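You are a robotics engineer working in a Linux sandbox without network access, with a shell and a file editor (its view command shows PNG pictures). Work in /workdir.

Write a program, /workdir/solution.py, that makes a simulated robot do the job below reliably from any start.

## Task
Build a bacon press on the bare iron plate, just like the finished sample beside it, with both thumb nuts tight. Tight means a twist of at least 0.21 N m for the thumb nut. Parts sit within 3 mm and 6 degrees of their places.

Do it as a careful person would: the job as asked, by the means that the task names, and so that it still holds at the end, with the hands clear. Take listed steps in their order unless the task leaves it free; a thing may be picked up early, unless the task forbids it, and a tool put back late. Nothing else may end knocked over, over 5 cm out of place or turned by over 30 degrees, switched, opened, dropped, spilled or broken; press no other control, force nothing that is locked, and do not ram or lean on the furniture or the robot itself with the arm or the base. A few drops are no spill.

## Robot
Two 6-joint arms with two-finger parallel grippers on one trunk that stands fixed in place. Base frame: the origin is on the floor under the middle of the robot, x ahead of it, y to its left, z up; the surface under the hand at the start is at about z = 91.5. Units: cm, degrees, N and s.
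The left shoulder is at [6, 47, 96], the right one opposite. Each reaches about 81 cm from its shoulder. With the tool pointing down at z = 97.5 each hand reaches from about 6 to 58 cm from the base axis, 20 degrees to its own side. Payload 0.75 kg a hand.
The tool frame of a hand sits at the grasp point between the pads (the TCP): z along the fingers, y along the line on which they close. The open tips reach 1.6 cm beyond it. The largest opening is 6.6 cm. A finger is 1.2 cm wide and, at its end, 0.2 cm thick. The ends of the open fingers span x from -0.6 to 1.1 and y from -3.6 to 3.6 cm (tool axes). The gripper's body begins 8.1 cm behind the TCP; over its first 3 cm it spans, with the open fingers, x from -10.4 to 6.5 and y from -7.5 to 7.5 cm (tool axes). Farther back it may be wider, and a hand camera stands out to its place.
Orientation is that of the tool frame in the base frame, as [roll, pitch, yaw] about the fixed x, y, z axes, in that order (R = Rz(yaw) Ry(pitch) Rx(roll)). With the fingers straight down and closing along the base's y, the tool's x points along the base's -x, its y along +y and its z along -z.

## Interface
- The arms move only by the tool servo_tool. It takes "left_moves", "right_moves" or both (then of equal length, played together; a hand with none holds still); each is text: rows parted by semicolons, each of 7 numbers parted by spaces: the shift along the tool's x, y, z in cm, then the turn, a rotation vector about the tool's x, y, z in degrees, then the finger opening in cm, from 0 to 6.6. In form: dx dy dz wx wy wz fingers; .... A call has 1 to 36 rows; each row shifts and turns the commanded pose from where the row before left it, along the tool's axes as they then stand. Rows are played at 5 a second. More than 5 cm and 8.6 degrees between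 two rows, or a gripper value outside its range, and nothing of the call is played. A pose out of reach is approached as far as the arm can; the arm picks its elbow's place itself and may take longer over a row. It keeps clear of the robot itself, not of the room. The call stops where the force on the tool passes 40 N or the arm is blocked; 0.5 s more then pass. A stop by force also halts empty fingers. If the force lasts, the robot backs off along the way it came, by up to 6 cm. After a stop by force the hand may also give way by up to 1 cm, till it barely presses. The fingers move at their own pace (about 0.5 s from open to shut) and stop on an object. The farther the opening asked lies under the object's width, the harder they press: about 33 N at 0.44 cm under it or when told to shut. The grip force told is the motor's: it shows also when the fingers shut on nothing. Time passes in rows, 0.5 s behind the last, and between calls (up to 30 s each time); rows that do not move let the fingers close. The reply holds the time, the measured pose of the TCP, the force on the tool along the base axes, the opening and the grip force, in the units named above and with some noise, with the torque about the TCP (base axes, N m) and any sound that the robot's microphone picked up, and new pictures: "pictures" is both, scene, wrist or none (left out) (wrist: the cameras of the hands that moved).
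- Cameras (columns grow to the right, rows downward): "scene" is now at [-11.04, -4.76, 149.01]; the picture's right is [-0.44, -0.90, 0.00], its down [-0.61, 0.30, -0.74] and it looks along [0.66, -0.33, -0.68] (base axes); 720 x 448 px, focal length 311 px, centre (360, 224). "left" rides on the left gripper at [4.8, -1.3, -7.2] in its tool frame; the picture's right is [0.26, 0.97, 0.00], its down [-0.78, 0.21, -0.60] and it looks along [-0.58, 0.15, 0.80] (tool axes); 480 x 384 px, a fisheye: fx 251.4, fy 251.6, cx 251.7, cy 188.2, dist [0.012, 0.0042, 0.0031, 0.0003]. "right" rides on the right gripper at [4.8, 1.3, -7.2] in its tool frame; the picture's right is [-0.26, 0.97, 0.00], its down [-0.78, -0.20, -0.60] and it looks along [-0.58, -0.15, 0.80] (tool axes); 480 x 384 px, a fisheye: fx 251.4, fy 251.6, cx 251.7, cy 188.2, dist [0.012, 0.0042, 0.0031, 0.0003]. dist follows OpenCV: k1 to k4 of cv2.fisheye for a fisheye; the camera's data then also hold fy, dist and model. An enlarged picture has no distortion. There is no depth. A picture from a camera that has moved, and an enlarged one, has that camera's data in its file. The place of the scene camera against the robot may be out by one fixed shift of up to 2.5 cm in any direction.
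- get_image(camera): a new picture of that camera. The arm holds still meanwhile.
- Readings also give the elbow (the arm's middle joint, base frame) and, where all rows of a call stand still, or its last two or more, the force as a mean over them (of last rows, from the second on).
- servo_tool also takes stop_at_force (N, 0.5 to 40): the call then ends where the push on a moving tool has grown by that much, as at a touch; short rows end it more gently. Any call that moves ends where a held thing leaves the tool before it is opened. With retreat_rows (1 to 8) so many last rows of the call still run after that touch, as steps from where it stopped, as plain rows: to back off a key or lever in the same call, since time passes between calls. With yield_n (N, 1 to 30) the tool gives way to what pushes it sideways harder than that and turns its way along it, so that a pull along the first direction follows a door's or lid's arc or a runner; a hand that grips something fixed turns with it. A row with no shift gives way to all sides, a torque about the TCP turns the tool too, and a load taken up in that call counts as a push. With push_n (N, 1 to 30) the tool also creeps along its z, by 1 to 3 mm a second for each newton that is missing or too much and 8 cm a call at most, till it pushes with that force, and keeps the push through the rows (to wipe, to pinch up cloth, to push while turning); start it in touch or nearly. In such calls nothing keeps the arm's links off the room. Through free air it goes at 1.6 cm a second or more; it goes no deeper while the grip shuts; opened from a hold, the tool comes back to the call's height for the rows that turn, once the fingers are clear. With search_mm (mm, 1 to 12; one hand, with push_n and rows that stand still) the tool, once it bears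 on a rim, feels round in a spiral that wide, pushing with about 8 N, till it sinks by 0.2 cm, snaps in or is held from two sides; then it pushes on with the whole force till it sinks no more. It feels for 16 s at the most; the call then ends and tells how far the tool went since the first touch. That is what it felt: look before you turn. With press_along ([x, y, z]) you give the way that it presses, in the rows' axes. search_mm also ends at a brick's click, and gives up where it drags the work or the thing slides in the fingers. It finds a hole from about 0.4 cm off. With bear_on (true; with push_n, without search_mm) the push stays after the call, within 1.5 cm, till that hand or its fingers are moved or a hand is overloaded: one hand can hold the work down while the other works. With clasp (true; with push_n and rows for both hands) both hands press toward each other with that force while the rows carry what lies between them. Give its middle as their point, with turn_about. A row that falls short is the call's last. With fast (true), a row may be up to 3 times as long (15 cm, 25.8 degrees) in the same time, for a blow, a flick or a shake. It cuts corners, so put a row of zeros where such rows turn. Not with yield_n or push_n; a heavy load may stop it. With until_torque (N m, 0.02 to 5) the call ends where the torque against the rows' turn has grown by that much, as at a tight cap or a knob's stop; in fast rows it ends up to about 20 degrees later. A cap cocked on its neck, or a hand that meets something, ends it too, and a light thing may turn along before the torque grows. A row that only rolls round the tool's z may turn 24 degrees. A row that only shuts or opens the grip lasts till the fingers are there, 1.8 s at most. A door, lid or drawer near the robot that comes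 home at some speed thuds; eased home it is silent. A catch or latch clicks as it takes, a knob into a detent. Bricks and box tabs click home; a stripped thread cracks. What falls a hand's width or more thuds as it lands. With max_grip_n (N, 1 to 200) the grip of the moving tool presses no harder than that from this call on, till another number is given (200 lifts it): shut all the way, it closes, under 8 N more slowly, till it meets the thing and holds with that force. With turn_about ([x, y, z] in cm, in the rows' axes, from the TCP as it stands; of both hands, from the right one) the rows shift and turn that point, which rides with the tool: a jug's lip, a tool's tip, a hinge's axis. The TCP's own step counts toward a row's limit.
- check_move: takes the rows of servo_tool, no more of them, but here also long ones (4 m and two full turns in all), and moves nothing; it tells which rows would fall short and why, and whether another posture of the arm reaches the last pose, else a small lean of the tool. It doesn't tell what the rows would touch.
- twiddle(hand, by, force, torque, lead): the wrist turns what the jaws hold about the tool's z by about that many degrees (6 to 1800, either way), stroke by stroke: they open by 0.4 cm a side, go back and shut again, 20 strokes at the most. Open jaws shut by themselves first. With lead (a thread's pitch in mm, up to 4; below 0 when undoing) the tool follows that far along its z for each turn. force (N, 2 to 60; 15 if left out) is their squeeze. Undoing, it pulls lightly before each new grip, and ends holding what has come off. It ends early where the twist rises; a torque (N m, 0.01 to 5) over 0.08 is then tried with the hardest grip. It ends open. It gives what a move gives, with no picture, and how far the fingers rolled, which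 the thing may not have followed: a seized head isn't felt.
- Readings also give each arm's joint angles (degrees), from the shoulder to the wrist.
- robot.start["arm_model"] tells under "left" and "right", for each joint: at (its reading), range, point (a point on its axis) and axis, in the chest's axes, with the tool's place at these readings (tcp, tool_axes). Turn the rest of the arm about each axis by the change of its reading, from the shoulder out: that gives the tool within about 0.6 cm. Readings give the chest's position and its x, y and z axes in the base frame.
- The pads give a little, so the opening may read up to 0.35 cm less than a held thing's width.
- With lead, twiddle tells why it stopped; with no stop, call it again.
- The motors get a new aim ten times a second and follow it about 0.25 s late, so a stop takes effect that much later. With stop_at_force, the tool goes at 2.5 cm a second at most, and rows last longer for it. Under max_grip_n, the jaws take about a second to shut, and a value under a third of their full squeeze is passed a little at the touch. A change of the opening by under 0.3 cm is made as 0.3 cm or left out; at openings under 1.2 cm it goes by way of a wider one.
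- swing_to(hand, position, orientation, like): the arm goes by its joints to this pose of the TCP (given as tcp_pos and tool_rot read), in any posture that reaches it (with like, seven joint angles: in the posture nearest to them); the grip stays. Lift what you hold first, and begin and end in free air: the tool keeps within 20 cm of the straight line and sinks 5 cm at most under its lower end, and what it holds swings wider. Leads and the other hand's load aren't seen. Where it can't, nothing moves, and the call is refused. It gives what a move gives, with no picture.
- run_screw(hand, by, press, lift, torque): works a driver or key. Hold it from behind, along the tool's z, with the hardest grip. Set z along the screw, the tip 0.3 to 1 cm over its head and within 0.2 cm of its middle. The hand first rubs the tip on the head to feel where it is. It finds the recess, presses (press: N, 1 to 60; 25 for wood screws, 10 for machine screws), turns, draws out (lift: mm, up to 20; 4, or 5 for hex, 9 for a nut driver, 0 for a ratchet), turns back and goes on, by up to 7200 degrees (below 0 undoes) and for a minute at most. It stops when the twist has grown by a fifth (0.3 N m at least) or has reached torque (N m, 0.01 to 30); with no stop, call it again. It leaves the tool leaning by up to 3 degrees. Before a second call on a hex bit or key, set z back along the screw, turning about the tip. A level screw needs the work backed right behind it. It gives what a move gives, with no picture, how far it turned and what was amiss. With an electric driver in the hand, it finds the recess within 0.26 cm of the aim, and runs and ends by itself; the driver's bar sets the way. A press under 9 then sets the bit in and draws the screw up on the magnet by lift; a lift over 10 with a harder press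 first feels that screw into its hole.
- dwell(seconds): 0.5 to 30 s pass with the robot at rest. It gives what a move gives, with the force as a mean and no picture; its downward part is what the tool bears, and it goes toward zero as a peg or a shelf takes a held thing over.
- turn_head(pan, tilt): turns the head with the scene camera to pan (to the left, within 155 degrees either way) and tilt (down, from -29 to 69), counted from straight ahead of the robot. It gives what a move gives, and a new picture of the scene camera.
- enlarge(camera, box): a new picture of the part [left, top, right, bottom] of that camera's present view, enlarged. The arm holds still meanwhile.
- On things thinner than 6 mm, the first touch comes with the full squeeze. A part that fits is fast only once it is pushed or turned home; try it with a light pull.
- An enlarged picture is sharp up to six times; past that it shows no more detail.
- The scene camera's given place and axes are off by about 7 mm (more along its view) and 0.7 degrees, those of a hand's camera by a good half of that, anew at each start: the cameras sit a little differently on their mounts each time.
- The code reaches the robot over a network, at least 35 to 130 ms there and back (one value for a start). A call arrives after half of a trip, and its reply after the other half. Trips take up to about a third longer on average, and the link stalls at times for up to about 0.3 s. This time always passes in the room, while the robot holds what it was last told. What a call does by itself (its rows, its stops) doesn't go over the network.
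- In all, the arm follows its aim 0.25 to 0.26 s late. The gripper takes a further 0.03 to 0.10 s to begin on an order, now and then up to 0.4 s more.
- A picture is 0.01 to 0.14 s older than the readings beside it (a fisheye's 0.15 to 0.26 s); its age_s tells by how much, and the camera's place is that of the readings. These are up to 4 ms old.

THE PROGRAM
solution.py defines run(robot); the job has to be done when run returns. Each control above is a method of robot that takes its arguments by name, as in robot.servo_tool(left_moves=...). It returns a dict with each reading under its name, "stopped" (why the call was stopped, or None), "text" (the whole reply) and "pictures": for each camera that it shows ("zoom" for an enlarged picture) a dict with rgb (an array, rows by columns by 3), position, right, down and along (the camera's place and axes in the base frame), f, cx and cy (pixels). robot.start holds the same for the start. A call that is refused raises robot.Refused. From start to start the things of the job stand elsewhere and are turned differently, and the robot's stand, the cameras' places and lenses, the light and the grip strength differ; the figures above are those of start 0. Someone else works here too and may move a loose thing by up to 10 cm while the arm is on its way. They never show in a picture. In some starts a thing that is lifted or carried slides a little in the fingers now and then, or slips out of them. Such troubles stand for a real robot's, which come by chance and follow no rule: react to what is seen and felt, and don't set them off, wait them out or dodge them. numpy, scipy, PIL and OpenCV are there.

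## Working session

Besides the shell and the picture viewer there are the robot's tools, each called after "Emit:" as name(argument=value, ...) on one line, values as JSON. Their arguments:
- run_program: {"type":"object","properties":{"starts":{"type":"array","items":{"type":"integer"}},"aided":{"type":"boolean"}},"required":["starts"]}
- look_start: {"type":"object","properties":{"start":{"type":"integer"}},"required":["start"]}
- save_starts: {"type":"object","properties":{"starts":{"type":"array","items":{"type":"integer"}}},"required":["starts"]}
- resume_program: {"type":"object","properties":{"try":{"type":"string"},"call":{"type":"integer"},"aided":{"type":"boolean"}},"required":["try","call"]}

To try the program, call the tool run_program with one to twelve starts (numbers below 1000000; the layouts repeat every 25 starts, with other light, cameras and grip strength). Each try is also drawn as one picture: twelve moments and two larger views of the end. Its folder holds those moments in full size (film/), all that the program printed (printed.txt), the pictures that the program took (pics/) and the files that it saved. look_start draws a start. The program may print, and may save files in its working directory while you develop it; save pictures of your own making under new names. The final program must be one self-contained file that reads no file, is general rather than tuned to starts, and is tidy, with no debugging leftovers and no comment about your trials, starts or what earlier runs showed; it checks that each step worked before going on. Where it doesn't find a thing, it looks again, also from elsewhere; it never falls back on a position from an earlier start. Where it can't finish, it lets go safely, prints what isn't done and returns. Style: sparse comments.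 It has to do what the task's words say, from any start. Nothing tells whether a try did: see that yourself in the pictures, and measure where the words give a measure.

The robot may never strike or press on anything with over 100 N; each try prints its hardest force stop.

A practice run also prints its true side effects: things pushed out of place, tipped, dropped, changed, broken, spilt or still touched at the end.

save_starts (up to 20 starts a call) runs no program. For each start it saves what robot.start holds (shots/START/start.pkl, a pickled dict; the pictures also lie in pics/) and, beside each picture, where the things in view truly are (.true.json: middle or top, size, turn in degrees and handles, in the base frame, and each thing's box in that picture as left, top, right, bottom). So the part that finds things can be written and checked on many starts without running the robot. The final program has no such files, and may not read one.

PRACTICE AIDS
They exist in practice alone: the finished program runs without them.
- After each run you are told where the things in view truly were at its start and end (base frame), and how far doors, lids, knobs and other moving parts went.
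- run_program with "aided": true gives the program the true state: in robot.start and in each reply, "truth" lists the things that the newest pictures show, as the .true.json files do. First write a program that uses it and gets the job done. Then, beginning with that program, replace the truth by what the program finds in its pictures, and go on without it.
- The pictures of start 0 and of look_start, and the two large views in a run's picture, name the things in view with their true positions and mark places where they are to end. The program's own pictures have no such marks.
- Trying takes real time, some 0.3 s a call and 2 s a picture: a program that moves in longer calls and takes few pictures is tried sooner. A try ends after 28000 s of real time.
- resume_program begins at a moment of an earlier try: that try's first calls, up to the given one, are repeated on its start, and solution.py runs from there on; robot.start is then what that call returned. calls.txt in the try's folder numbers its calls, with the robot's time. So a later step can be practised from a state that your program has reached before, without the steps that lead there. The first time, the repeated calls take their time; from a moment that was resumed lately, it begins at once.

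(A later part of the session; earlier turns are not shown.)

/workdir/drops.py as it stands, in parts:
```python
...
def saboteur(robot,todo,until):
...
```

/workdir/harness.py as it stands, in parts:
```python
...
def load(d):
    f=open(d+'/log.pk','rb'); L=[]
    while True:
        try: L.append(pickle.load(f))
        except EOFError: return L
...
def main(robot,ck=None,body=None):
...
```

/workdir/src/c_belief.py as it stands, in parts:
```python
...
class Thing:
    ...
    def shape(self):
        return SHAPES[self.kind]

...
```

Emit:
run_program(starts=[61,62,63,64,65,66,67,68,69,70,71,72], aided=false)

```text
start 61: the program ran to its end; ended at 882 s after 609 calls; force stops 0; side effects: none; picture: runs/031_start61/film.png
truly, at the start (base frame, cm): bacon press plate middle [41.6, -10.9, 96.9], turned -91.0 degrees; press weight middle [43.7, 10.1, 92.1], turned -88.0 degrees; copper heat shield middle [35.4, 11.0, 92.0], turned -99.0 degrees; walnut grip middle [51.3, -32.8, 92.5], turned -102.0 degrees; steel spacer middle [59.2, -12.5, 93.2], turned 151.0 degrees; brass ferrule middle [57.6, -34.7, 92.3], turned -104.0 degrees; steel spacer middle [56.5, -43.5, 93.2], turned -123.0 degrees; brass ferrule middle [39.2, -42.7, 92.3], turned -169.0 degrees; thumb nut middle [32.3, -10.6, 92.2], turned -55.0 degrees; thumb nut middle [39.5, -24.5, 92.2], turned -68.0 degrees
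truly, at the end (base frame, cm): bacon press plate middle [40.6, -21.0, 96.9], turned -90.0 degrees; press weight middle [40.7, -20.9, 93.3], turned 90.0 degrees; copper heat shield middle [40.6, -21.0, 97.0], turned -90.0 degrees; walnut grip middle [40.5, -21.0, 100.1], turned -90.0 degrees; steel spacer middle [40.7, -16.2, 95.6], turned 159.0 degrees; brass ferrule middle [40.6, -25.7, 98.3], turned -84.0 degrees; steel spacer middle [40.6, -25.6, 95.6], turned -95.0 degrees; brass ferrule middle [40.6, -16.3, 98.3], turned -136.0 degrees; thumb nut middle [40.6, -16.3, 101.8], turned 167.0 degrees; thumb nut middle [40.6, -25.7, 101.8], turned -91.0 degrees
Setback: the nut is not where it was.
The press is built and both nuts are tight.

start 62: the program ran to its end; ended at 1291 s after 953 calls; force stops 0; side effects: none; picture: runs/031_start62/film.png
truly, at the start (base frame, cm): bacon press plate middle [47.7, 2.8, 96.9], turned -79.0 degrees; press weight middle [45.8, 23.2, 92.1], turned -87.0 degrees; copper heat shield middle [34.3, 23.0, 92.0], turned -88.0 degrees; walnut grip middle [40.4, -18.4, 92.5], turned -121.0 degrees; steel spacer middle [36.6, -28.0, 93.2], turned -55.0 degrees; brass ferrule middle [33.9, 0.5, 92.3], turned -79.0 degrees; steel spacer middle [44.1, -29.7, 93.2], turned 117.0 degrees; brass ferrule middle [48.7, -20.0, 92.3], turned 58.0 degrees; thumb nut middle [39.8, 15.9, 92.2], turned 88.0 degrees; thumb nut middle [34.7, -6.0, 92.2], turned -134.0 degrees; finished sample press middle [56.5, 22.5, 97.1], turned -90.0 degrees
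truly, at the end (base frame, cm): bacon press plate middle [42.6, -21.9, 96.9], turned -70.0 degrees; press weight middle [42.6, -21.8, 93.3], turned -69.0 degrees; copper heat shield middle [42.7, -22.0, 97.0], turned 110.0 degrees; walnut grip middle [42.7, -21.9, 100.1], turned -70.0 degrees; steel spacer middle [41.0, -17.6, 95.6], turned -50.0 degrees; brass ferrule middle [41.0, -17.5, 98.3], turned -102.0 degrees; steel spacer middle [44.2, -26.3, 95.6], turned 118.0 degrees; brass ferrule middle [44.2, -26.4, 98.3], turned 53.0 degrees; thumb nut middle [41.0, -17.5, 101.8], turned 15.0 degrees; thumb nut middle [44.2, -26.3, 101.8], turned 159.0 degrees; finished sample press middle [56.5, 22.5, 97.1], turned -90.0 degrees
The press is built and both nuts are tight.

start 63: the program ran to its end; ended at 940 s after 716 calls; force stops 0; side effects: none; picture: runs/031_start63/film.png
truly, at the start (base frame, cm): bacon press plate middle [52.2, -14.0, 96.9], turned -2.0 degrees; press weight middle [46.3, 5.0, 92.1], turned -102.0 degrees; copper heat shield middle [35.8, 2.2, 92.0], turned -107.0 degrees; walnut grip middle [47.2, -33.2, 92.5], turned -76.0 degrees; steel spacer middle [33.3, -41.8, 93.2], turned -22.0 degrees; brass ferrule middle [45.4, -22.5, 92.3], turned -130.0 degrees; steel spacer middle [54.3, -27.1, 93.2], turned 156.0 degrees; brass ferrule middle [34.5, -32.0, 92.3], turned -8.0 degrees; thumb nut middle [39.5, -14.3, 92.2], turned -62.0 degrees; thumb nut middle [40.3, -24.3, 92.2], turned 172.0 degrees
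truly, at the end (base frame, cm): bacon press plate middle [44.9, -33.2, 96.9], turned 53.0 degrees; press weight middle [45.1, -33.2, 93.3], turned -127.0 degrees; copper heat shield middle [45.0, -33.1, 97.0], turned -127.0 degrees; walnut grip middle [44.8, -33.2, 100.1], turned -127.0 degrees; steel spacer middle [47.7, -29.5, 95.6], turned 62.0 degrees; brass ferrule middle [42.2, -37.0, 98.3], turned -18.0 degrees; steel spacer middle [42.1, -37.0, 95.6], turned 148.0 degrees; brass ferrule middle [47.8, -29.5, 98.3], turned -104.0 degrees; thumb nut middle [47.8, -29.4, 101.8], turned -123.0 degrees; thumb nut middle [42.1, -37.0, 101.8], turned -149.0 degrees
Setback: the right arm stopped (stopped in row 6 (right hand): the held thing left the tool; the commanded pose is now the measured one).
Setback: the right arm stopped (stopped in row 10 (right hand): the held thing left the tool; the commanded pose is now the measured one).
The press is built and both nuts are tight.

start 64: the program ran to its end; ended at 1141 s after 842 calls; force stops 0; side effects: none; picture: runs/031_start64/film.png
truly, at the start (base frame, cm): bacon press plate middle [45.1, -7.0, 96.9], turned -90.0 degrees; press weight middle [42.6, 12.9, 92.1], turned -84.0 degrees; copper heat shield middle [33.5, 16.0, 92.0], turned -86.0 degrees; walnut grip middle [49.3, -24.4, 92.5], turned -74.0 degrees; steel spacer middle [38.9, -18.9, 93.2], turned -168.0 degrees; brass ferrule middle [33.7, -27.8, 92.3], turned 61.0 degrees; steel spacer middle [32.7, 4.5, 93.2], turned -82.0 degrees; brass ferrule middle [59.9, -19.0, 92.3], turned -173.0 degrees; thumb nut middle [36.5, -6.4, 92.2], turned -102.0 degrees; thumb nut middle [33.4, -15.4, 92.2], turned -95.0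 degrees
truly, at the end (base frame, cm): bacon press plate middle [43.3, -24.0, 96.9], turned -84.0 degrees; press weight middle [43.4, -23.9, 93.3], turned -84.0 degrees; copper heat shield middle [43.4, -23.9, 97.0], turned -85.0 degrees; walnut grip middle [43.3, -23.9, 100.1], turned 95.0 degrees; steel spacer middle [43.8, -28.7, 95.6], turned -109.0 degrees; brass ferrule middle [43.8, -28.6, 98.3], turned -9.0 degrees; steel spacer middle [42.8, -19.3, 95.6], turned -108.0 degrees; brass ferrule middle [42.9, -19.3, 98.3], turned -164.0 degrees; thumb nut middle [43.8, -28.7, 101.8], turned -167.0 degrees; thumb nut middle [42.8, -19.3, 101.8], turned 105.0 degrees
Setback: the grip is not where it was.
The press is built and both nuts are tight.

start 65: the program ran to its end; ended at 1048 s after 786 calls; force stops 0; side effects: none; picture: runs/031_start65/film.png
truly, at the start (base frame, cm): bacon press plate middle [46.4, -12.1, 96.9], turned -90.0 degrees; press weight middle [44.9, 7.7, 92.1], turned -92.0 degrees; copper heat shield middle [35.5, 9.2, 92.0], turned 105.0 degrees; walnut grip middle [59.3, -23.0, 92.5], turned -74.0 degrees; steel spacer middle [42.4, -37.7, 93.2], turned -109.0 degrees; brass ferrule middle [55.4, -7.5, 92.3], turned 61.0 degrees; steel spacer middle [48.9, -41.4, 93.2], turned -26.0 degrees; brass ferrule middle [34.4, -25.0, 92.3], turned -135.0 degrees; thumb nut middle [35.0, -2.3, 92.2], turned -139.0 degrees; thumb nut middle [36.7, -10.7, 92.2], turned -43.0 degrees
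truly, at the end (base frame, cm): bacon press plate middle [43.3, -23.7, 96.9], turned -82.0 degrees; press weight middle [43.3, -23.6, 93.3], turned -81.0 degrees; copper heat shield middle [43.3, -23.7, 97.0], turned 98.0 degrees; walnut grip middle [43.3, -23.6, 100.1], turned -82.0 degrees; steel spacer middle [42.7, -19.0, 95.6], turned 17.0 degrees; brass ferrule middle [42.7, -19.1, 98.3], turned 73.0 degrees; steel spacer middle [44.0, -28.3, 95.6], turned -10.0 degrees; brass ferrule middle [44.1, -28.4, 98.3], turned -150.0 degrees; thumb nut middle [44.0, -28.4, 101.8], turned 153.0 degrees; thumb nut middle [42.7, -19.1, 101.8], turned -169.0 degrees
The press is built and both nuts are tight.

start 66: the program ran to its end; ended at 1312 s after 884 calls; force stops 0; side effects: none; picture: runs/031_start66/film.png
truly, at the start (base frame, cm): bacon press plate middle [57.3, 4.3, 96.9], turned -176.0 degrees; press weight middle [48.3, 26.1, 92.1], turned 130.0 degrees; copper heat shield middle [37.9, 27.9, 92.0], turned 86.0 degrees; walnut grip middle [41.5, -17.7, 92.5], turned -118.0 degrees; steel spacer middle [40.9, 7.9, 93.2], turned 176.0 degrees; brass ferrule middle [53.9, -5.1, 92.3], turned 7.0 degrees; steel spacer middle [62.3, -17.8, 93.2], turned -4.0 degrees; brass ferrule middle [40.8, 15.4, 92.3], turned 76.0 degrees; thumb nut middle [46.6, 15.1, 92.2], turned 114.0 degrees; thumb nut middle [36.1, -2.3, 92.2], turned -125.0 degrees; finished sample press middle [61.5, 22.5, 97.1], turned -90.0 degrees
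truly, at the end (base frame, cm): bacon press plate middle [44.3, -31.6, 96.9], turned -125.0 degrees; press weight middle [44.4, -31.6, 93.3], turned 54.0 degrees; copper heat shield middle [44.4, -31.7, 97.0], turned -125.0 degrees; walnut grip middle [44.3, -31.7, 100.1], turned -125.0 degrees; steel spacer middle [47.0, -27.8, 95.6], turned 136.0 degrees; brass ferrule middle [41.6, -35.5, 98.3], turned -18.0 degrees; steel spacer middle [41.6, -35.5, 95.6], turned -17.0 degrees; brass ferrule middle [47.1, -27.9, 98.3], turned 20.0 degrees; thumb nut middle [47.0, -27.8, 101.8], turned 29.0 degrees; thumb nut middle [41.6, -35.5, 101.8], turned -171.0 degrees
Setback: the left arm stopped (stopped in row 4 (left hand): the held thing left the tool; the commanded pose is now the measured one).
Setback: the spacer is not where it was.
Setback: the nut binds above its seat.
The press is built and both nuts are tight.

start 67: the program ran to its end; ended at 1154 s after 841 calls; force stops 0; side effects: none; picture: runs/031_start67/film.png
truly, at the start (base frame, cm): bacon press plate middle [45.0, 4.0, 96.9], turned -90.0 degrees; press weight middle [44.3, 25.3, 92.1], turned -93.0 degrees; copper heat shield middle [36.4, 22.8, 92.0], turned -92.0 degrees; walnut grip middle [53.1, -13.5, 92.5], turned -60.0 degrees; steel spacer middle [52.9, 7.4, 93.2], turned -145.0 degrees; brass ferrule middle [39.3, -22.2, 92.3], turned -25.0 degrees; steel spacer middle [38.9, -8.0, 93.2], turned -44.0 degrees; brass ferrule middle [44.5, -17.6, 92.3], turned -117.0 degrees; thumb nut middle [29.6, 15.5, 92.2], turned 119.0 degrees; thumb nut middle [34.2, 5.0, 92.2], turned 32.0 degrees; finished sample press middle [56.5, 22.5, 97.1], turned -90.0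 degrees
truly, at the end (base frame, cm): bacon press plate middle [37.3, -19.7, 96.9], turned -99.0 degrees; press weight middle [37.4, -19.7, 93.3], turned -99.0 degrees; copper heat shield middle [37.4, -19.6, 97.0], turned -99.0 degrees; walnut grip middle [37.4, -19.8, 100.1], turned -99.0 degrees; steel spacer middle [38.0, -15.1, 95.6], turned 151.0 degrees; brass ferrule middle [36.7, -24.3, 98.3], turned -38.0 degrees; steel spacer middle [36.7, -24.4, 95.6], turned -144.0 degrees; brass ferrule middle [38.1, -15.1, 98.3], turned -100.0 degrees; thumb nut middle [36.6, -24.4, 101.8], turned 83.0 degrees; thumb nut middle [38.0, -15.1, 101.8], turned -22.0 degrees; finished sample press middle [56.5, 22.5, 97.1], turned -90.0 degrees
Setback: the right arm stopped (stopped in row 7 (right hand): the held thing left the tool; the commanded pose is now the measured one).
Setback: the right arm stopped (stopped in row 4 (right hand): the held thing left the tool; the commanded pose is now the measured one).
The press is built and both nuts are tight.

start 68: the program ran to its end; ended at 1041 s after 761 calls; force stops 0; side effects: none; picture: runs/031_start68/film.png
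truly, at the start (base frame, cm): bacon press plate middle [52.1, -8.5, 96.9], turned -89.0 degrees; press weight middle [50.9, 17.2, 92.1], turned 77.0 degrees; copper heat shield middle [41.0, 15.2, 92.0], turned -101.0 degrees; walnut grip middle [62.2, -23.3, 92.5], turned -77.0 degrees; steel spacer middle [46.7, -23.2, 93.2], turned 83.0 degrees; brass ferrule middle [44.8, -37.6, 92.3], turned -161.0 degrees; steel spacer middle [39.0, -36.0, 93.2], turned 155.0 degrees; brass ferrule middle [38.2, -18.5, 92.3], turned -90.0 degrees; thumb nut middle [38.4, -12.6, 92.2], turned 161.0 degrees; thumb nut middle [38.6, -22.9, 92.2], turned 77.0 degrees
truly, at the end (base frame, cm): bacon press plate middle [47.6, -32.0, 96.9], turned -90.0 degrees; press weight middle [47.5, -32.1, 93.3], turned -90.0 degrees; copper heat shield middle [47.6, -31.9, 97.0], turned -90.0 degrees; walnut grip middle [47.6, -31.9, 100.1], turned -90.0 degrees; steel spacer middle [47.6, -36.7, 95.6], turned 95.0 degrees; brass ferrule middle [47.5, -36.7, 98.3], turned -163.0 degrees; steel spacer middle [47.6, -27.2, 95.6], turned 11.0 degrees; brass ferrule middle [47.5, -27.3, 98.3], turned -137.0 degrees; thumb nut middle [47.6, -36.7, 101.8], turned 94.0 degrees; thumb nut middle [47.5, -27.3, 101.8], turned -94.0 degrees
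Setback: the shield is not where it was.
Setback: the fingers missed the grip.
The press is built and both nuts are tight.

start 69: the program ran to its end; ended at 1161 s after 837 calls; force stops 0; side effects: none; picture: runs/031_start69/film.png
truly, at the start (base frame, cm): bacon press plate middle [57.0, -5.3, 96.9], turned 6.0 degrees; press weight middle [49.9, 18.8, 92.1], turned -101.0 degrees; copper heat shield middle [39.3, 16.3, 92.0], turned 63.0 degrees; walnut grip middle [56.7, -22.6, 92.5], turned -97.0 degrees; steel spacer middle [38.8, -20.3, 93.2], turned 154.0 degrees; brass ferrule middle [44.5, -21.3, 92.3], turned -106.0 degrees; steel spacer middle [39.5, -11.7, 93.2], turned -164.0 degrees; brass ferrule middle [38.2, -29.4, 92.3], turned -130.0 degrees; thumb nut middle [41.0, 5.2, 92.2], turned 63.0 degrees; thumb nut middle [39.6, -2.1, 92.2], turned 165.0 degrees; finished sample press middle [61.5, 17.5, 97.1], turned -90.0 degrees
truly, at the end (base frame, cm): bacon press plate middle [46.5, -35.2, 96.9], turned 68.0 degrees; press weight middle [46.6, -35.1, 93.3], turned 68.0 degrees; copper heat shield middle [46.4, -35.1, 97.0], turned 69.0 degrees; walnut grip middle [46.4, -35.3, 100.1], turned 69.0 degrees; steel spacer middle [48.2, -30.8, 95.6], turned 128.0 degrees; brass ferrule middle [44.8, -39.5, 98.3], turned -134.0 degrees; steel spacer middle [44.8, -39.5, 95.6], turned 156.0 degrees; brass ferrule middle [48.2, -30.8, 98.3], turned 175.0 degrees; thumb nut middle [48.2, -30.8, 101.8], turned -29.0 degrees; thumb nut middle [44.8, -39.6, 101.8], turned 70.0 degrees
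Setback: the right arm stopped (stopped in row 4 (right hand): the held thing left the tool; the commanded pose is now the measured one).
The press is built and both nuts are tight.

start 70: the program ran to its end; ended at 970 s after 694 calls; force stops 0; side effects: none; picture: runs/031_start70/film.png
truly, at the start (base frame, cm): bacon press plate middle [51.1, -11.8, 96.9], turned 95.0 degrees; press weight middle [44.1, 9.7, 92.1], turned 112.0 degrees; copper heat shield middle [34.2, 5.1, 92.0], turned -100.0 degrees; walnut grip middle [61.1, -23.1, 92.5], turned -98.0 degrees; steel spacer middle [36.4, -33.9, 93.2], turned 59.0 degrees; brass ferrule middle [49.1, -40.7, 92.3], turned -131.0 degrees; steel spacer middle [44.4, -44.2, 93.2], turned -129.0 degrees; brass ferrule middle [32.4, -11.0, 92.3], turned -87.0 degrees; thumb nut middle [35.9, -15.7, 92.2], turned -82.0 degrees; thumb nut middle [38.4, -5.1, 92.2], turned -8.0 degrees
truly, at the end (base frame, cm): bacon press plate middle [42.1, -26.7, 96.9], turned 87.0 degrees; press weight middle [42.0, -26.8, 93.3], turned -93.0 degrees; copper heat shield middle [42.1, -26.6, 97.0], turned -93.0 degrees; walnut grip middle [42.1, -26.7, 100.1], turned -93.0 degrees; steel spacer middle [42.4, -22.0, 95.6], turned 67.0 degrees; brass ferrule middle [42.3, -22.1, 98.3], turned -109.0 degrees; steel spacer middle [41.8, -31.4, 95.6], turned -114.0 degrees; brass ferrule middle [41.8, -31.3, 98.3], turned -121.0 degrees; thumb nut middle [42.3, -22.0, 101.8], turned -23.0 degrees; thumb nut middle [41.8, -31.4, 101.8], turned -74.0 degrees
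Setback: the weight is not where it was.
Setback: the right arm stopped (stopped in row 4 (right hand): the held thing left the tool; the commanded pose is now the measured one).
The press is built and both nuts are tight.

start 71: the program ran to its end; ended at 954 s after 742 calls; force stops 0; side effects: none; picture: runs/031_start71/film.png
truly, at the start (base frame, cm): bacon press plate middle [46.9, -16.9, 96.9], turned -81.0 degrees; press weight middle [46.0, 5.5, 92.1], turned -98.0 degrees; copper heat shield middle [35.8, 4.8, 92.0], turned -98.0 degrees; walnut grip middle [50.3, -35.6, 92.5], turned -118.0 degrees; steel spacer middle [36.4, -19.3, 93.2], turned 161.0 degrees; brass ferrule middle [39.5, -35.4, 92.3], turned -44.0 degrees; steel spacer middle [58.4, -22.7, 93.2], turned -47.0 degrees; brass ferrule middle [37.9, -30.7, 92.3], turned -95.0 degrees; thumb nut middle [35.0, -12.3, 92.2], turned -169.0 degrees; thumb nut middle [35.6, -25.4, 92.2], turned -145.0 degrees; finished sample press middle [56.5, 2.5, 97.1], turned -90.0 degrees
truly, at the end (base frame, cm): bacon press plate middle [48.1, -34.0, 96.9], turned -83.0 degrees; press weight middle [48.1, -34.1, 93.3], turned -83.0 degrees; copper heat shield middle [48.1, -33.9, 97.0], turned -83.0 degrees; walnut grip middle [48.0, -34.1, 100.1], turned 97.0 degrees; steel spacer middle [48.7, -38.6, 95.6], turned 128.0 degrees; brass ferrule middle [47.6, -29.3, 98.3], turned -160.0 degrees; steel spacer middle [47.5, -29.3, 95.6], turned -51.0 degrees; thumb nut middle [48.7, -38.7, 101.8], turned 113.0 degrees; thumb nut middle [47.5, -29.3, 101.8], turned 145.0 degrees
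The press is built and both nuts are tight.

start 72: the program ran to its end; ended at 1436 s after 1103 calls; force stops 0; side effects: none; picture: runs/031_start72/film.png
truly, at the start (base frame, cm): bacon press plate middle [44.4, -6.2, 96.9], turned -82.0 degrees; press weight middle [56.3, -15.9, 92.1], turned 77.0 degrees; copper heat shield middle [38.6, 12.6, 92.0], turned 151.0 degrees; walnut grip middle [48.6, -26.0, 92.5], turned -87.0 degrees; steel spacer middle [55.7, -27.0, 93.2], turned -47.0 degrees; brass ferrule middle [40.7, -21.9, 92.3], turned 86.0 degrees; steel spacer middle [43.2, -29.5, 93.2], turned -144.0 degrees; brass ferrule middle [44.7, -41.9, 92.3], turned -19.0 degrees; thumb nut middle [34.7, 1.0, 92.2], turned -63.0 degrees; thumb nut middle [34.5, -21.9, 92.2], turned -160.0 degrees
truly, at the end (base frame, cm): bacon press plate middle [37.7, -23.1, 96.9], turned -88.0 degrees; press weight middle [37.6, -23.2, 93.3], turned -88.0 degrees; copper heat shield middle [37.8, -23.2, 97.0], turned -88.0 degrees; walnut grip middle [37.6, -23.1, 100.1], turned -87.0 degrees; steel spacer middle [37.5, -18.4, 95.6], turned -125.0 degrees; brass ferrule middle [37.5, -18.4, 98.3], turned 114.0 degrees; steel spacer middle [37.8, -27.9, 95.6], turned -140.0 degrees; brass ferrule middle [37.9, -27.8, 98.3], turned 3.0 degrees; thumb nut middle [37.5, -18.4, 101.8], turned -135.0 degrees; thumb nut middle [37.8, -27.8, 101.8], turned 153.0 degrees
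Setback: the right arm stopped (stopped in row 4 (right hand): the held thing left the tool; the commanded pose is now the measured one).
Setback: the weight sticks on the stud.
Setback: the right arm stopped (stopped in row 11 (right hand): the held thing left the tool; the commanded pose is now the measured one).
Setback: the right arm stopped (stopped in row 16 (right hand): the held thing left the tool; the commanded pose is now the measured one).
The press is built and both nuts are tight.
```

View /workdir/runs/031_start71/film.png

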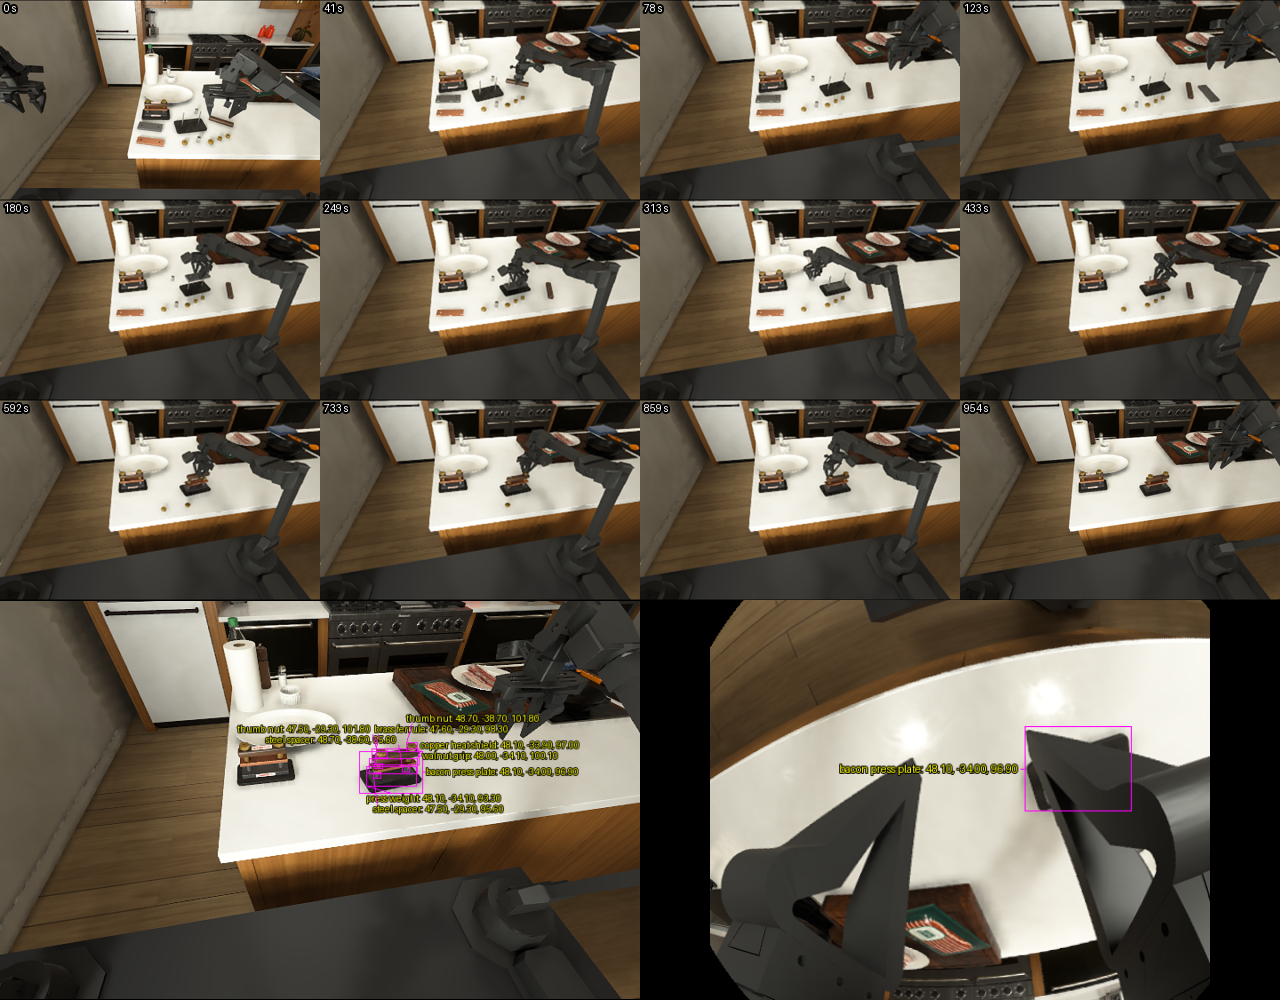

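```bash
cd /workdir; cp solution.py solution_031.py; rm -rf src_031; cp -r src src_031; ls runs/031_start71 | head; ls runs/031_start71/film; ls runs/031_start71/pics | tail -12; tail -5 runs/031_start71/calls.txt | cut -c1-250; df -h /workdir | tail -1
```

```text
calls.txt
film
film.png
pics
printed.txt
solution.py
00_0s.png
01_41s.png
02_78s.png
03_123s.png
04_180s.png
05_249s.png
06_313s.png
07_433s.png
08_592s.png
09_733s.png
10_859s.png
11_954s.png
777_zoom.json
777_zoom.png
778_zoom.json
778_zoom.png
779_zoom.json
779_zoom.png
781_zoom.json
781_zoom.png
783_zoom.json
783_zoom.png
785_zoom.json
785_zoom.png
738 946.9 s servo_tool
739 948.0 s servo_tool
740 949.0 s servo_tool
741 950.4 s servo_tool
742 953.8 s servo_tool
/dev/vda        252G   33G   49G  41% /
```

```bash
cd /workdir; python3 - <<'E'
import json,glob,cv2,numpy as np
d='runs/031_start71/pics/'
fs=sorted(glob.glob(d+'*_zoom.json'))[-14:]
ims=[]
for f in fs:
    j=json.load(open(f)); im=cv2.imread(f[:-4]+'png'); print(f,im.shape,round(j['f']),np.round(j['position']))
    if j['position'][2]>140: ims.append((j,im))
out=[]
for X in ([56.5,2.5,97],[48.1,-34,97]):
    best=None
    for j,im in ims:
        v=np.array(X)-j['position']; u=np.array([v@j['right'],v@j['down']])/(v@j['along'])*j['f']+[j['cx'],j['cy']]
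        m=min(u.min(),(im.shape[1::-1]-u).min())
        if best is None or m>=best[0]: best=(m,u,im)
    m,u,im=best; im=cv2.copyMakeBorder(im,150,150,150,150,0); x,y=(u+150).astype(int)
    out.append(cv2.resize(im[y-110:y+110,x-150:x+150],None,fx=2.2,fy=2.2,interpolation=cv2.INTER_CUBIC))
cv2.imwrite('pics/m.png',np.hstack(out))
E
```

```text
runs/031_start71/pics/740_zoom.json (480, 480, 3) 585 [ 43. -30. 112.]
runs/031_start71/pics/760_zoom.json (448, 720, 3) 899 [-10.  -2. 149.]
runs/031_start71/pics/761_zoom.json (448, 720, 3) 899 [-10.  -2. 149.]
runs/031_start71/pics/762_zoom.json (448, 720, 3) 899 [-10.  -2. 149.]
runs/031_start71/pics/763_zoom.json (448, 720, 3) 899 [-10.  -2. 149.]
runs/031_start71/pics/765_zoom.json (480, 480, 3) 552 [ 44. -39. 115.]
runs/031_start71/pics/767_zoom.json (480, 480, 3) 581 [ 44. -39. 112.]
runs/031_start71/pics/776_zoom.json (448, 720, 3) 899 [-10.  -2. 149.]
runs/031_start71/pics/777_zoom.json (448, 720, 3) 899 [-10.  -2. 149.]
runs/031_start71/pics/778_zoom.json (448, 720, 3) 899 [-10.  -2. 149.]
runs/031_start71/pics/779_zoom.json (448, 720, 3) 899 [-10.  -2. 149.]
runs/031_start71/pics/781_zoom.json (480, 480, 3) 557 [ 43. -30. 115.]
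runs/031_start71/pics/783_zoom.json (480, 480, 3) 556 [ 43. -31. 114.]
runs/031_start71/pics/785_zoom.json (480, 480, 3) 584 [ 43. -31. 111.]
```

View /workdir/pics/m.png

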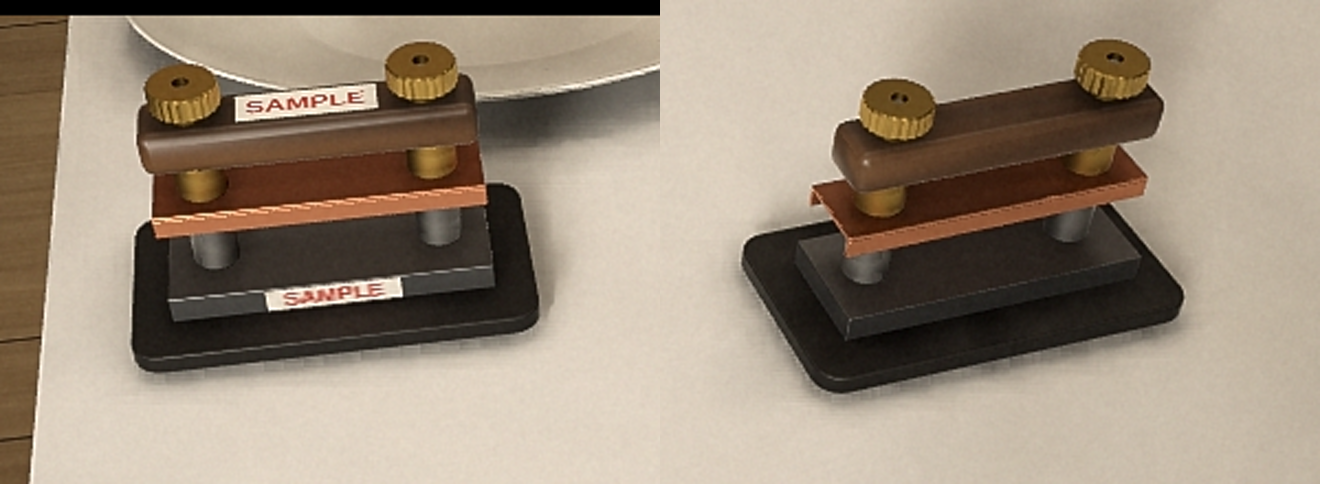

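```bash
cd /workdir; cat t25.py; cat t26.py; ls runs | sed 's/_.*//' | uniq -c | tr '\n' ' '
```

```text
# drops: where the hand was, and where the part went
from harness import *
for d in sys.argv[1:]:
    L=load(d); last={}
    for i,(n,name,k,r) in enumerate(L):
        if r.get('stopped') and 'left the tool' in r['stopped']:
            s='right' if 'right_moves' in k else 'left'; p0=np.array([x[3][s+'_tcp_pos'] for x in L[:i] if s+'_tcp_pos' in x[3]][-1]); p=np.array(r[s+'_tcp_pos'])
            before=[x[3]['truth'] for x in L[:i] if x[3].get('truth')][-1]
            t=min(before,key=lambda t:np.linalg.norm(np.array(t['centre'])-p0)); 
            others=[np.array(u['centre']) for u in before if u['name']==t['name'] and u is not t]
            tr=[]; c=None
            for x in L[i:i+14]:
                cs=[u for u in x[3].get('truth',[]) if u['name']==t['name'] and all(np.linalg.norm(np.array(u['centre'])-o)>0.3 for o in others)]
                if cs and (c is None or np.linalg.norm(np.array(cs[0]['centre'])-c)>0.5): c=np.array(cs[0]['centre']); tr.append('%.1fs %s/%d'%(x[3].get('clock',r['clock'])-r['clock'],(c-[0,0,TABLE]).round(0).astype(int),cs[0]['tilt']))
            print(d[5:],n,s[0],t['name'].split()[-1],r['stopped'][11:17],'/',len(k[s+'_moves'].split(';')),(p0-[0,0,TABLE]).round(0).astype(int),'->',(p-[0,0,TABLE]).round(0).astype(int),'::',*tr[:3],r.get('heard',''))
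# drops near the plate: position of the part in plate axes
from harness import *
tot=0;runs=0
for d in sys.argv[1:]:
    if not os.path.exists(d+'/log.pk'): continue
    L=load(d); runs+=1
    for i,(n,name,k,r) in enumerate(L):
        if r.get('stopped') and 'left the tool' in r['stopped']:
            s='right' if 'right_moves' in k else 'left'; p0=np.array([x[3][s+'_tcp_pos'] for x in L[:i] if s+'_tcp_pos' in x[3]][-1]); p=np.array(r[s+'_tcp_pos'])
            tr=[x[3]['truth'] for x in L[:i] if x[3].get('truth')]
            if not tr: continue
            tot+=1; before=tr[-1]
            t=min(before,key=lambda t:np.linalg.norm(np.array(t['centre'])-p0))
            others=[np.array(u['centre']) for u in before if u['name']==t['name'] and u is not t]
            c=None;pl=None
            for x in L[i:i+14]:
                for u in x[3].get('truth',[]):
                    if 'plate' in u['name'] and 'sample' not in u['name']: pl=u
                cs=[u for u in x[3].get('truth',[]) if u['name']==t['name'] and all(np.linalg.norm(np.array(u['centre'])-o)>0.3 for o in others)]
                if cs: c=cs[0]
            if c is None or pl is None: print(d[5:],n,t['name'],'??'); continue
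            P=inv(flat(pl['centre'],pl['yaw']*DEG)); a=apply(P,p); b=apply(P,c['centre'])
            if np.hypot(*a[:2])<16 or np.hypot(*b[:2])<14: print(d[5:],n,t['name'].split()[-1],'hand',a.round(0),'->',b.round(1),'tilt',c['tilt'],'yaw',int(wrap((c['yaw']-pl['yaw'])*DEG,np.pi)/DEG))
print(runs,'runs',tot,'drops')
      1 002       1 004       1 005       1 006       1 007       1 008       1 009       1 010       2 011      12 012       2 013       3 014       1 015      12 016       1 017       5 018       4 019      12 020       8 021       1 022       1 023       1 024       1 025       1 026       1 027      12 028      12 029      12 030      12 031 
```

```bash
cd /workdir; timeout 550 python3 t25.py $(for r in 016 018 019 020 021 028 029; do for d in runs/${r}_start*; do [ -f $d/log.pk ] && echo $d; done; done) 2>&1 | cut -c1-170
```

```text
016_start16 485 r grip row 8  / 16 [ 44 -51   5] -> [ 45 -43  16] :: 0.0s [ 43 -41   1]/90 thud
016_start17 173 r weight row 3  / 24 [38 -5  4] -> [36 -7 10] :: 0.0s [38 -4  1]/0 
016_start21 559 r nut row 2  / 2 [ 47 -29  12] -> [ 47 -29  12] :: 0.0s [ 49 -28  10]/0 
016_start3 37 r ferrule row 5  / 5 [ 34 -18   2] -> [ 34 -19   5] :: 0.0s [ 34 -19   1]/0 
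016_start3 74 r spacer row 3  / 19 [ 37 -14   6] -> [ 38 -14  16] :: 0.0s [ 37 -16   1]/90 
016_start7 511 r nut row 1  / 2 [ 37 -28  13] -> [ 37 -28  13] :: 0.0s [ 36 -28  10]/0 
016_start7 620 r nut row 3  / 22 [ 42 -20  13] -> [ 42 -20  13] :: 0.0s [ 42 -19  11]/0 
016_start9 590 r nut row 7  / 22 [ 47 -36  13] -> [ 47 -37  13] :: 0.0s [ 47 -36  10]/0 
019_start32 35 r spacer row 6  / 28 [ 31 -11   5] -> [ 31 -11  16] :: 0.0s [40 -7  1]/89 thud
019_start32 78 r nut row 10 / 30 [39 -4  6] -> [ 39 -12  17] :: 0.0s [45 -7  1]/39 0.8s [45 -8  1]/0 thud
020_start37 542 r grip row 5  / 21 [ 45 -50   4] -> [ 45 -50  16] :: 0.0s [ 45 -48   1]/0 
020_start41 395 l ferrule row 5  / 5 [41 15  2] -> [41 15  4] :: 0.0s [41 16  1]/0 
020_start41 476 r grip row 4  / 4 [ 45 -52   2] -> [ 45 -52   5] :: 0.0s [ 44 -52   1]/0 
020_start43 135 l weight row 5  / 5 [51 17  2] -> [52 17  6] :: 0.0s [51 17  1]/0 
021_start43 307 l shield row 5  / 5 [41 15  2] -> [41 15  5] :: 0.0s [41 15  0]/0 
021_start43 591 r grip row 3  / 5 [ 62 -22   3] -> [ 62 -22   5] :: 0.0s [ 64 -23   1]/0 
021_start48 99 r spacer row 7  / 22 [ 54 -18   6] -> [ 52 -22  17] :: 0.0s [ 58 -36   1]/95 
021_start48 711 r nut row 6  / 16 [38 -4  5] -> [35 -8 15] :: 0.0s [33 -4  1]/180 
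028_start49 409 r grip row 4  / 4 [ 58 -25   2] -> [ 58 -25   5] :: 0.0s [ 57 -25   1]/0 
028_start53 138 l weight row 8  / 36 [45 10  5] -> [42 12 18] :: 0.0s [44 10  1]/0 
028_start53 538 r grip row 1  / 23 [ 42 -49   5] -> [ 42 -49   5] :: 0.0s [ 42 -48   1]/0 
028_start53 706 r nut row 7  / 13 [ 52 -32   5] -> [ 50 -29  17] :: 0.0s [ 51 -64   1]/91 1.0s [ 39 -74   1]/90 4.5s [ 38  16 -90]/62 
028_start55 29 r ferrule row 7  / 15 [ 43 -33   5] -> [ 44 -36  17] :: 0.0s [ 37 -32   1]/90 
028_start58 72 r nut row 10 / 26 [ 47 -24   5] -> [ 49 -31  17] :: 0.0s [ 15 -31 -79]/157 1.8s [-57 -14 -90]/90 6.1s [-122   39  -90]/90 thud, thud
028_start58 180 r weight row 32 / 36 [ 45 -10   5] -> [ 45 -32  20] :: 0.0s [ 44 -30   2]/0 thud
029_start16 206 r weight row 5  / 5 [ 54 -39   2] -> [ 54 -39   6] :: 0.0s [ 54 -40   1]/0 
029_start16 242 r weight row 6  / 6 [ 48 -34  14] -> [ 43 -30  15] :: 0.0s [ 50 -33   1]/171 
029_start16 665 r grip row 8  / 8 [ 44 -53   4] -> [ 44 -50   4] :: 0.0s [ 43 -48   1]/0 
029_start16 1608 r grip row 4  / 4 [ 42 -53   2] -> [ 42 -54   4] :: 0.0s [ 42 -54   1]/0 
029_start16 1985 r grip row 4  / 4 [ 44 -53   2] -> [ 45 -54   4] :: 0.0s [ 44 -53   1]/0 
029_start3 167 r weight row 31 / 36 [43 -6  4] -> [ 51 -27  17] :: 0.0s [ 50 -26   1]/0 thud
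029_start32 212 r weight row 4  / 4 [38 -7  2] -> [37 -7  5] :: 0.0s [38 -6  1]/0 
029_start38 29 r nut row 7  / 24 [ 40 -24   4] -> [ 43 -32   7] :: 0.0s [ 42 -28   1]/0 
029_start45 312 r shield row 13 / 28 [34  5  3] -> [44 -9  8] :: 0.0s [43 -6  0]/0 
029_start48 651 r nut row 8  / 19 [34 -6  4] -> [ 40 -11   4] :: 0.0s [38 -9  1]/0 
029_start52 76 r ferrule row 4  / 4 [ 56 -34   2] -> [ 56 -34   5] :: 0.0s [ 55 -34   1]/0 
029_start52 252 r weight row 5  / 5 [ 45 -12   2] -> [ 45 -12   5] :: 0.0s [ 45 -12   1]/0 
029_start52 279 r weight row 5  / 5 [ 44 -13   2] -> [ 44 -13   6] :: 0.0s [ 44 -13   1]/0 
029_start53 72 r grip row 10 / 27 [ 48 -21   4] -> [ 49 -31   4] :: 0.0s [ 49 -28   1]/0 
029_start53 563 r shield row 4  / 36 [33 15  3] -> [32 15  7] :: 0.0s [32 15  0]/0 
029_start53 780 r grip row 12 / 21 [ 42 -49   4] -> [ 44 -38   5] :: 0.0s [ 43 -40   1]/0 
029_start53 868 r nut row 10 / 16 [ 52 -32   4] -> [ 44 -27  14] :: 0.0s [ 52 -56   1]/18 0.9s [ 52 -55   1]/0 
029_start58 68 r nut row 4  / 4 [ 47 -23   2] -> [ 47 -23   5] :: 0.0s [ 47 -23   1]/0 
029_start58 407 r spacer row 8  / 19 [ 54 -43   5] -> [ 52 -35   7] :: 0.0s [ 53 -39   2]/0 
```

```bash
cd /workdir; cat > solution.py <<'E'
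import sys; sys.path.insert(0,'/workdir')
from drops import *
def run(robot):
    saboteur(robot,['weight']*2,1); main(robot)
E
```

```text
(no output)
```

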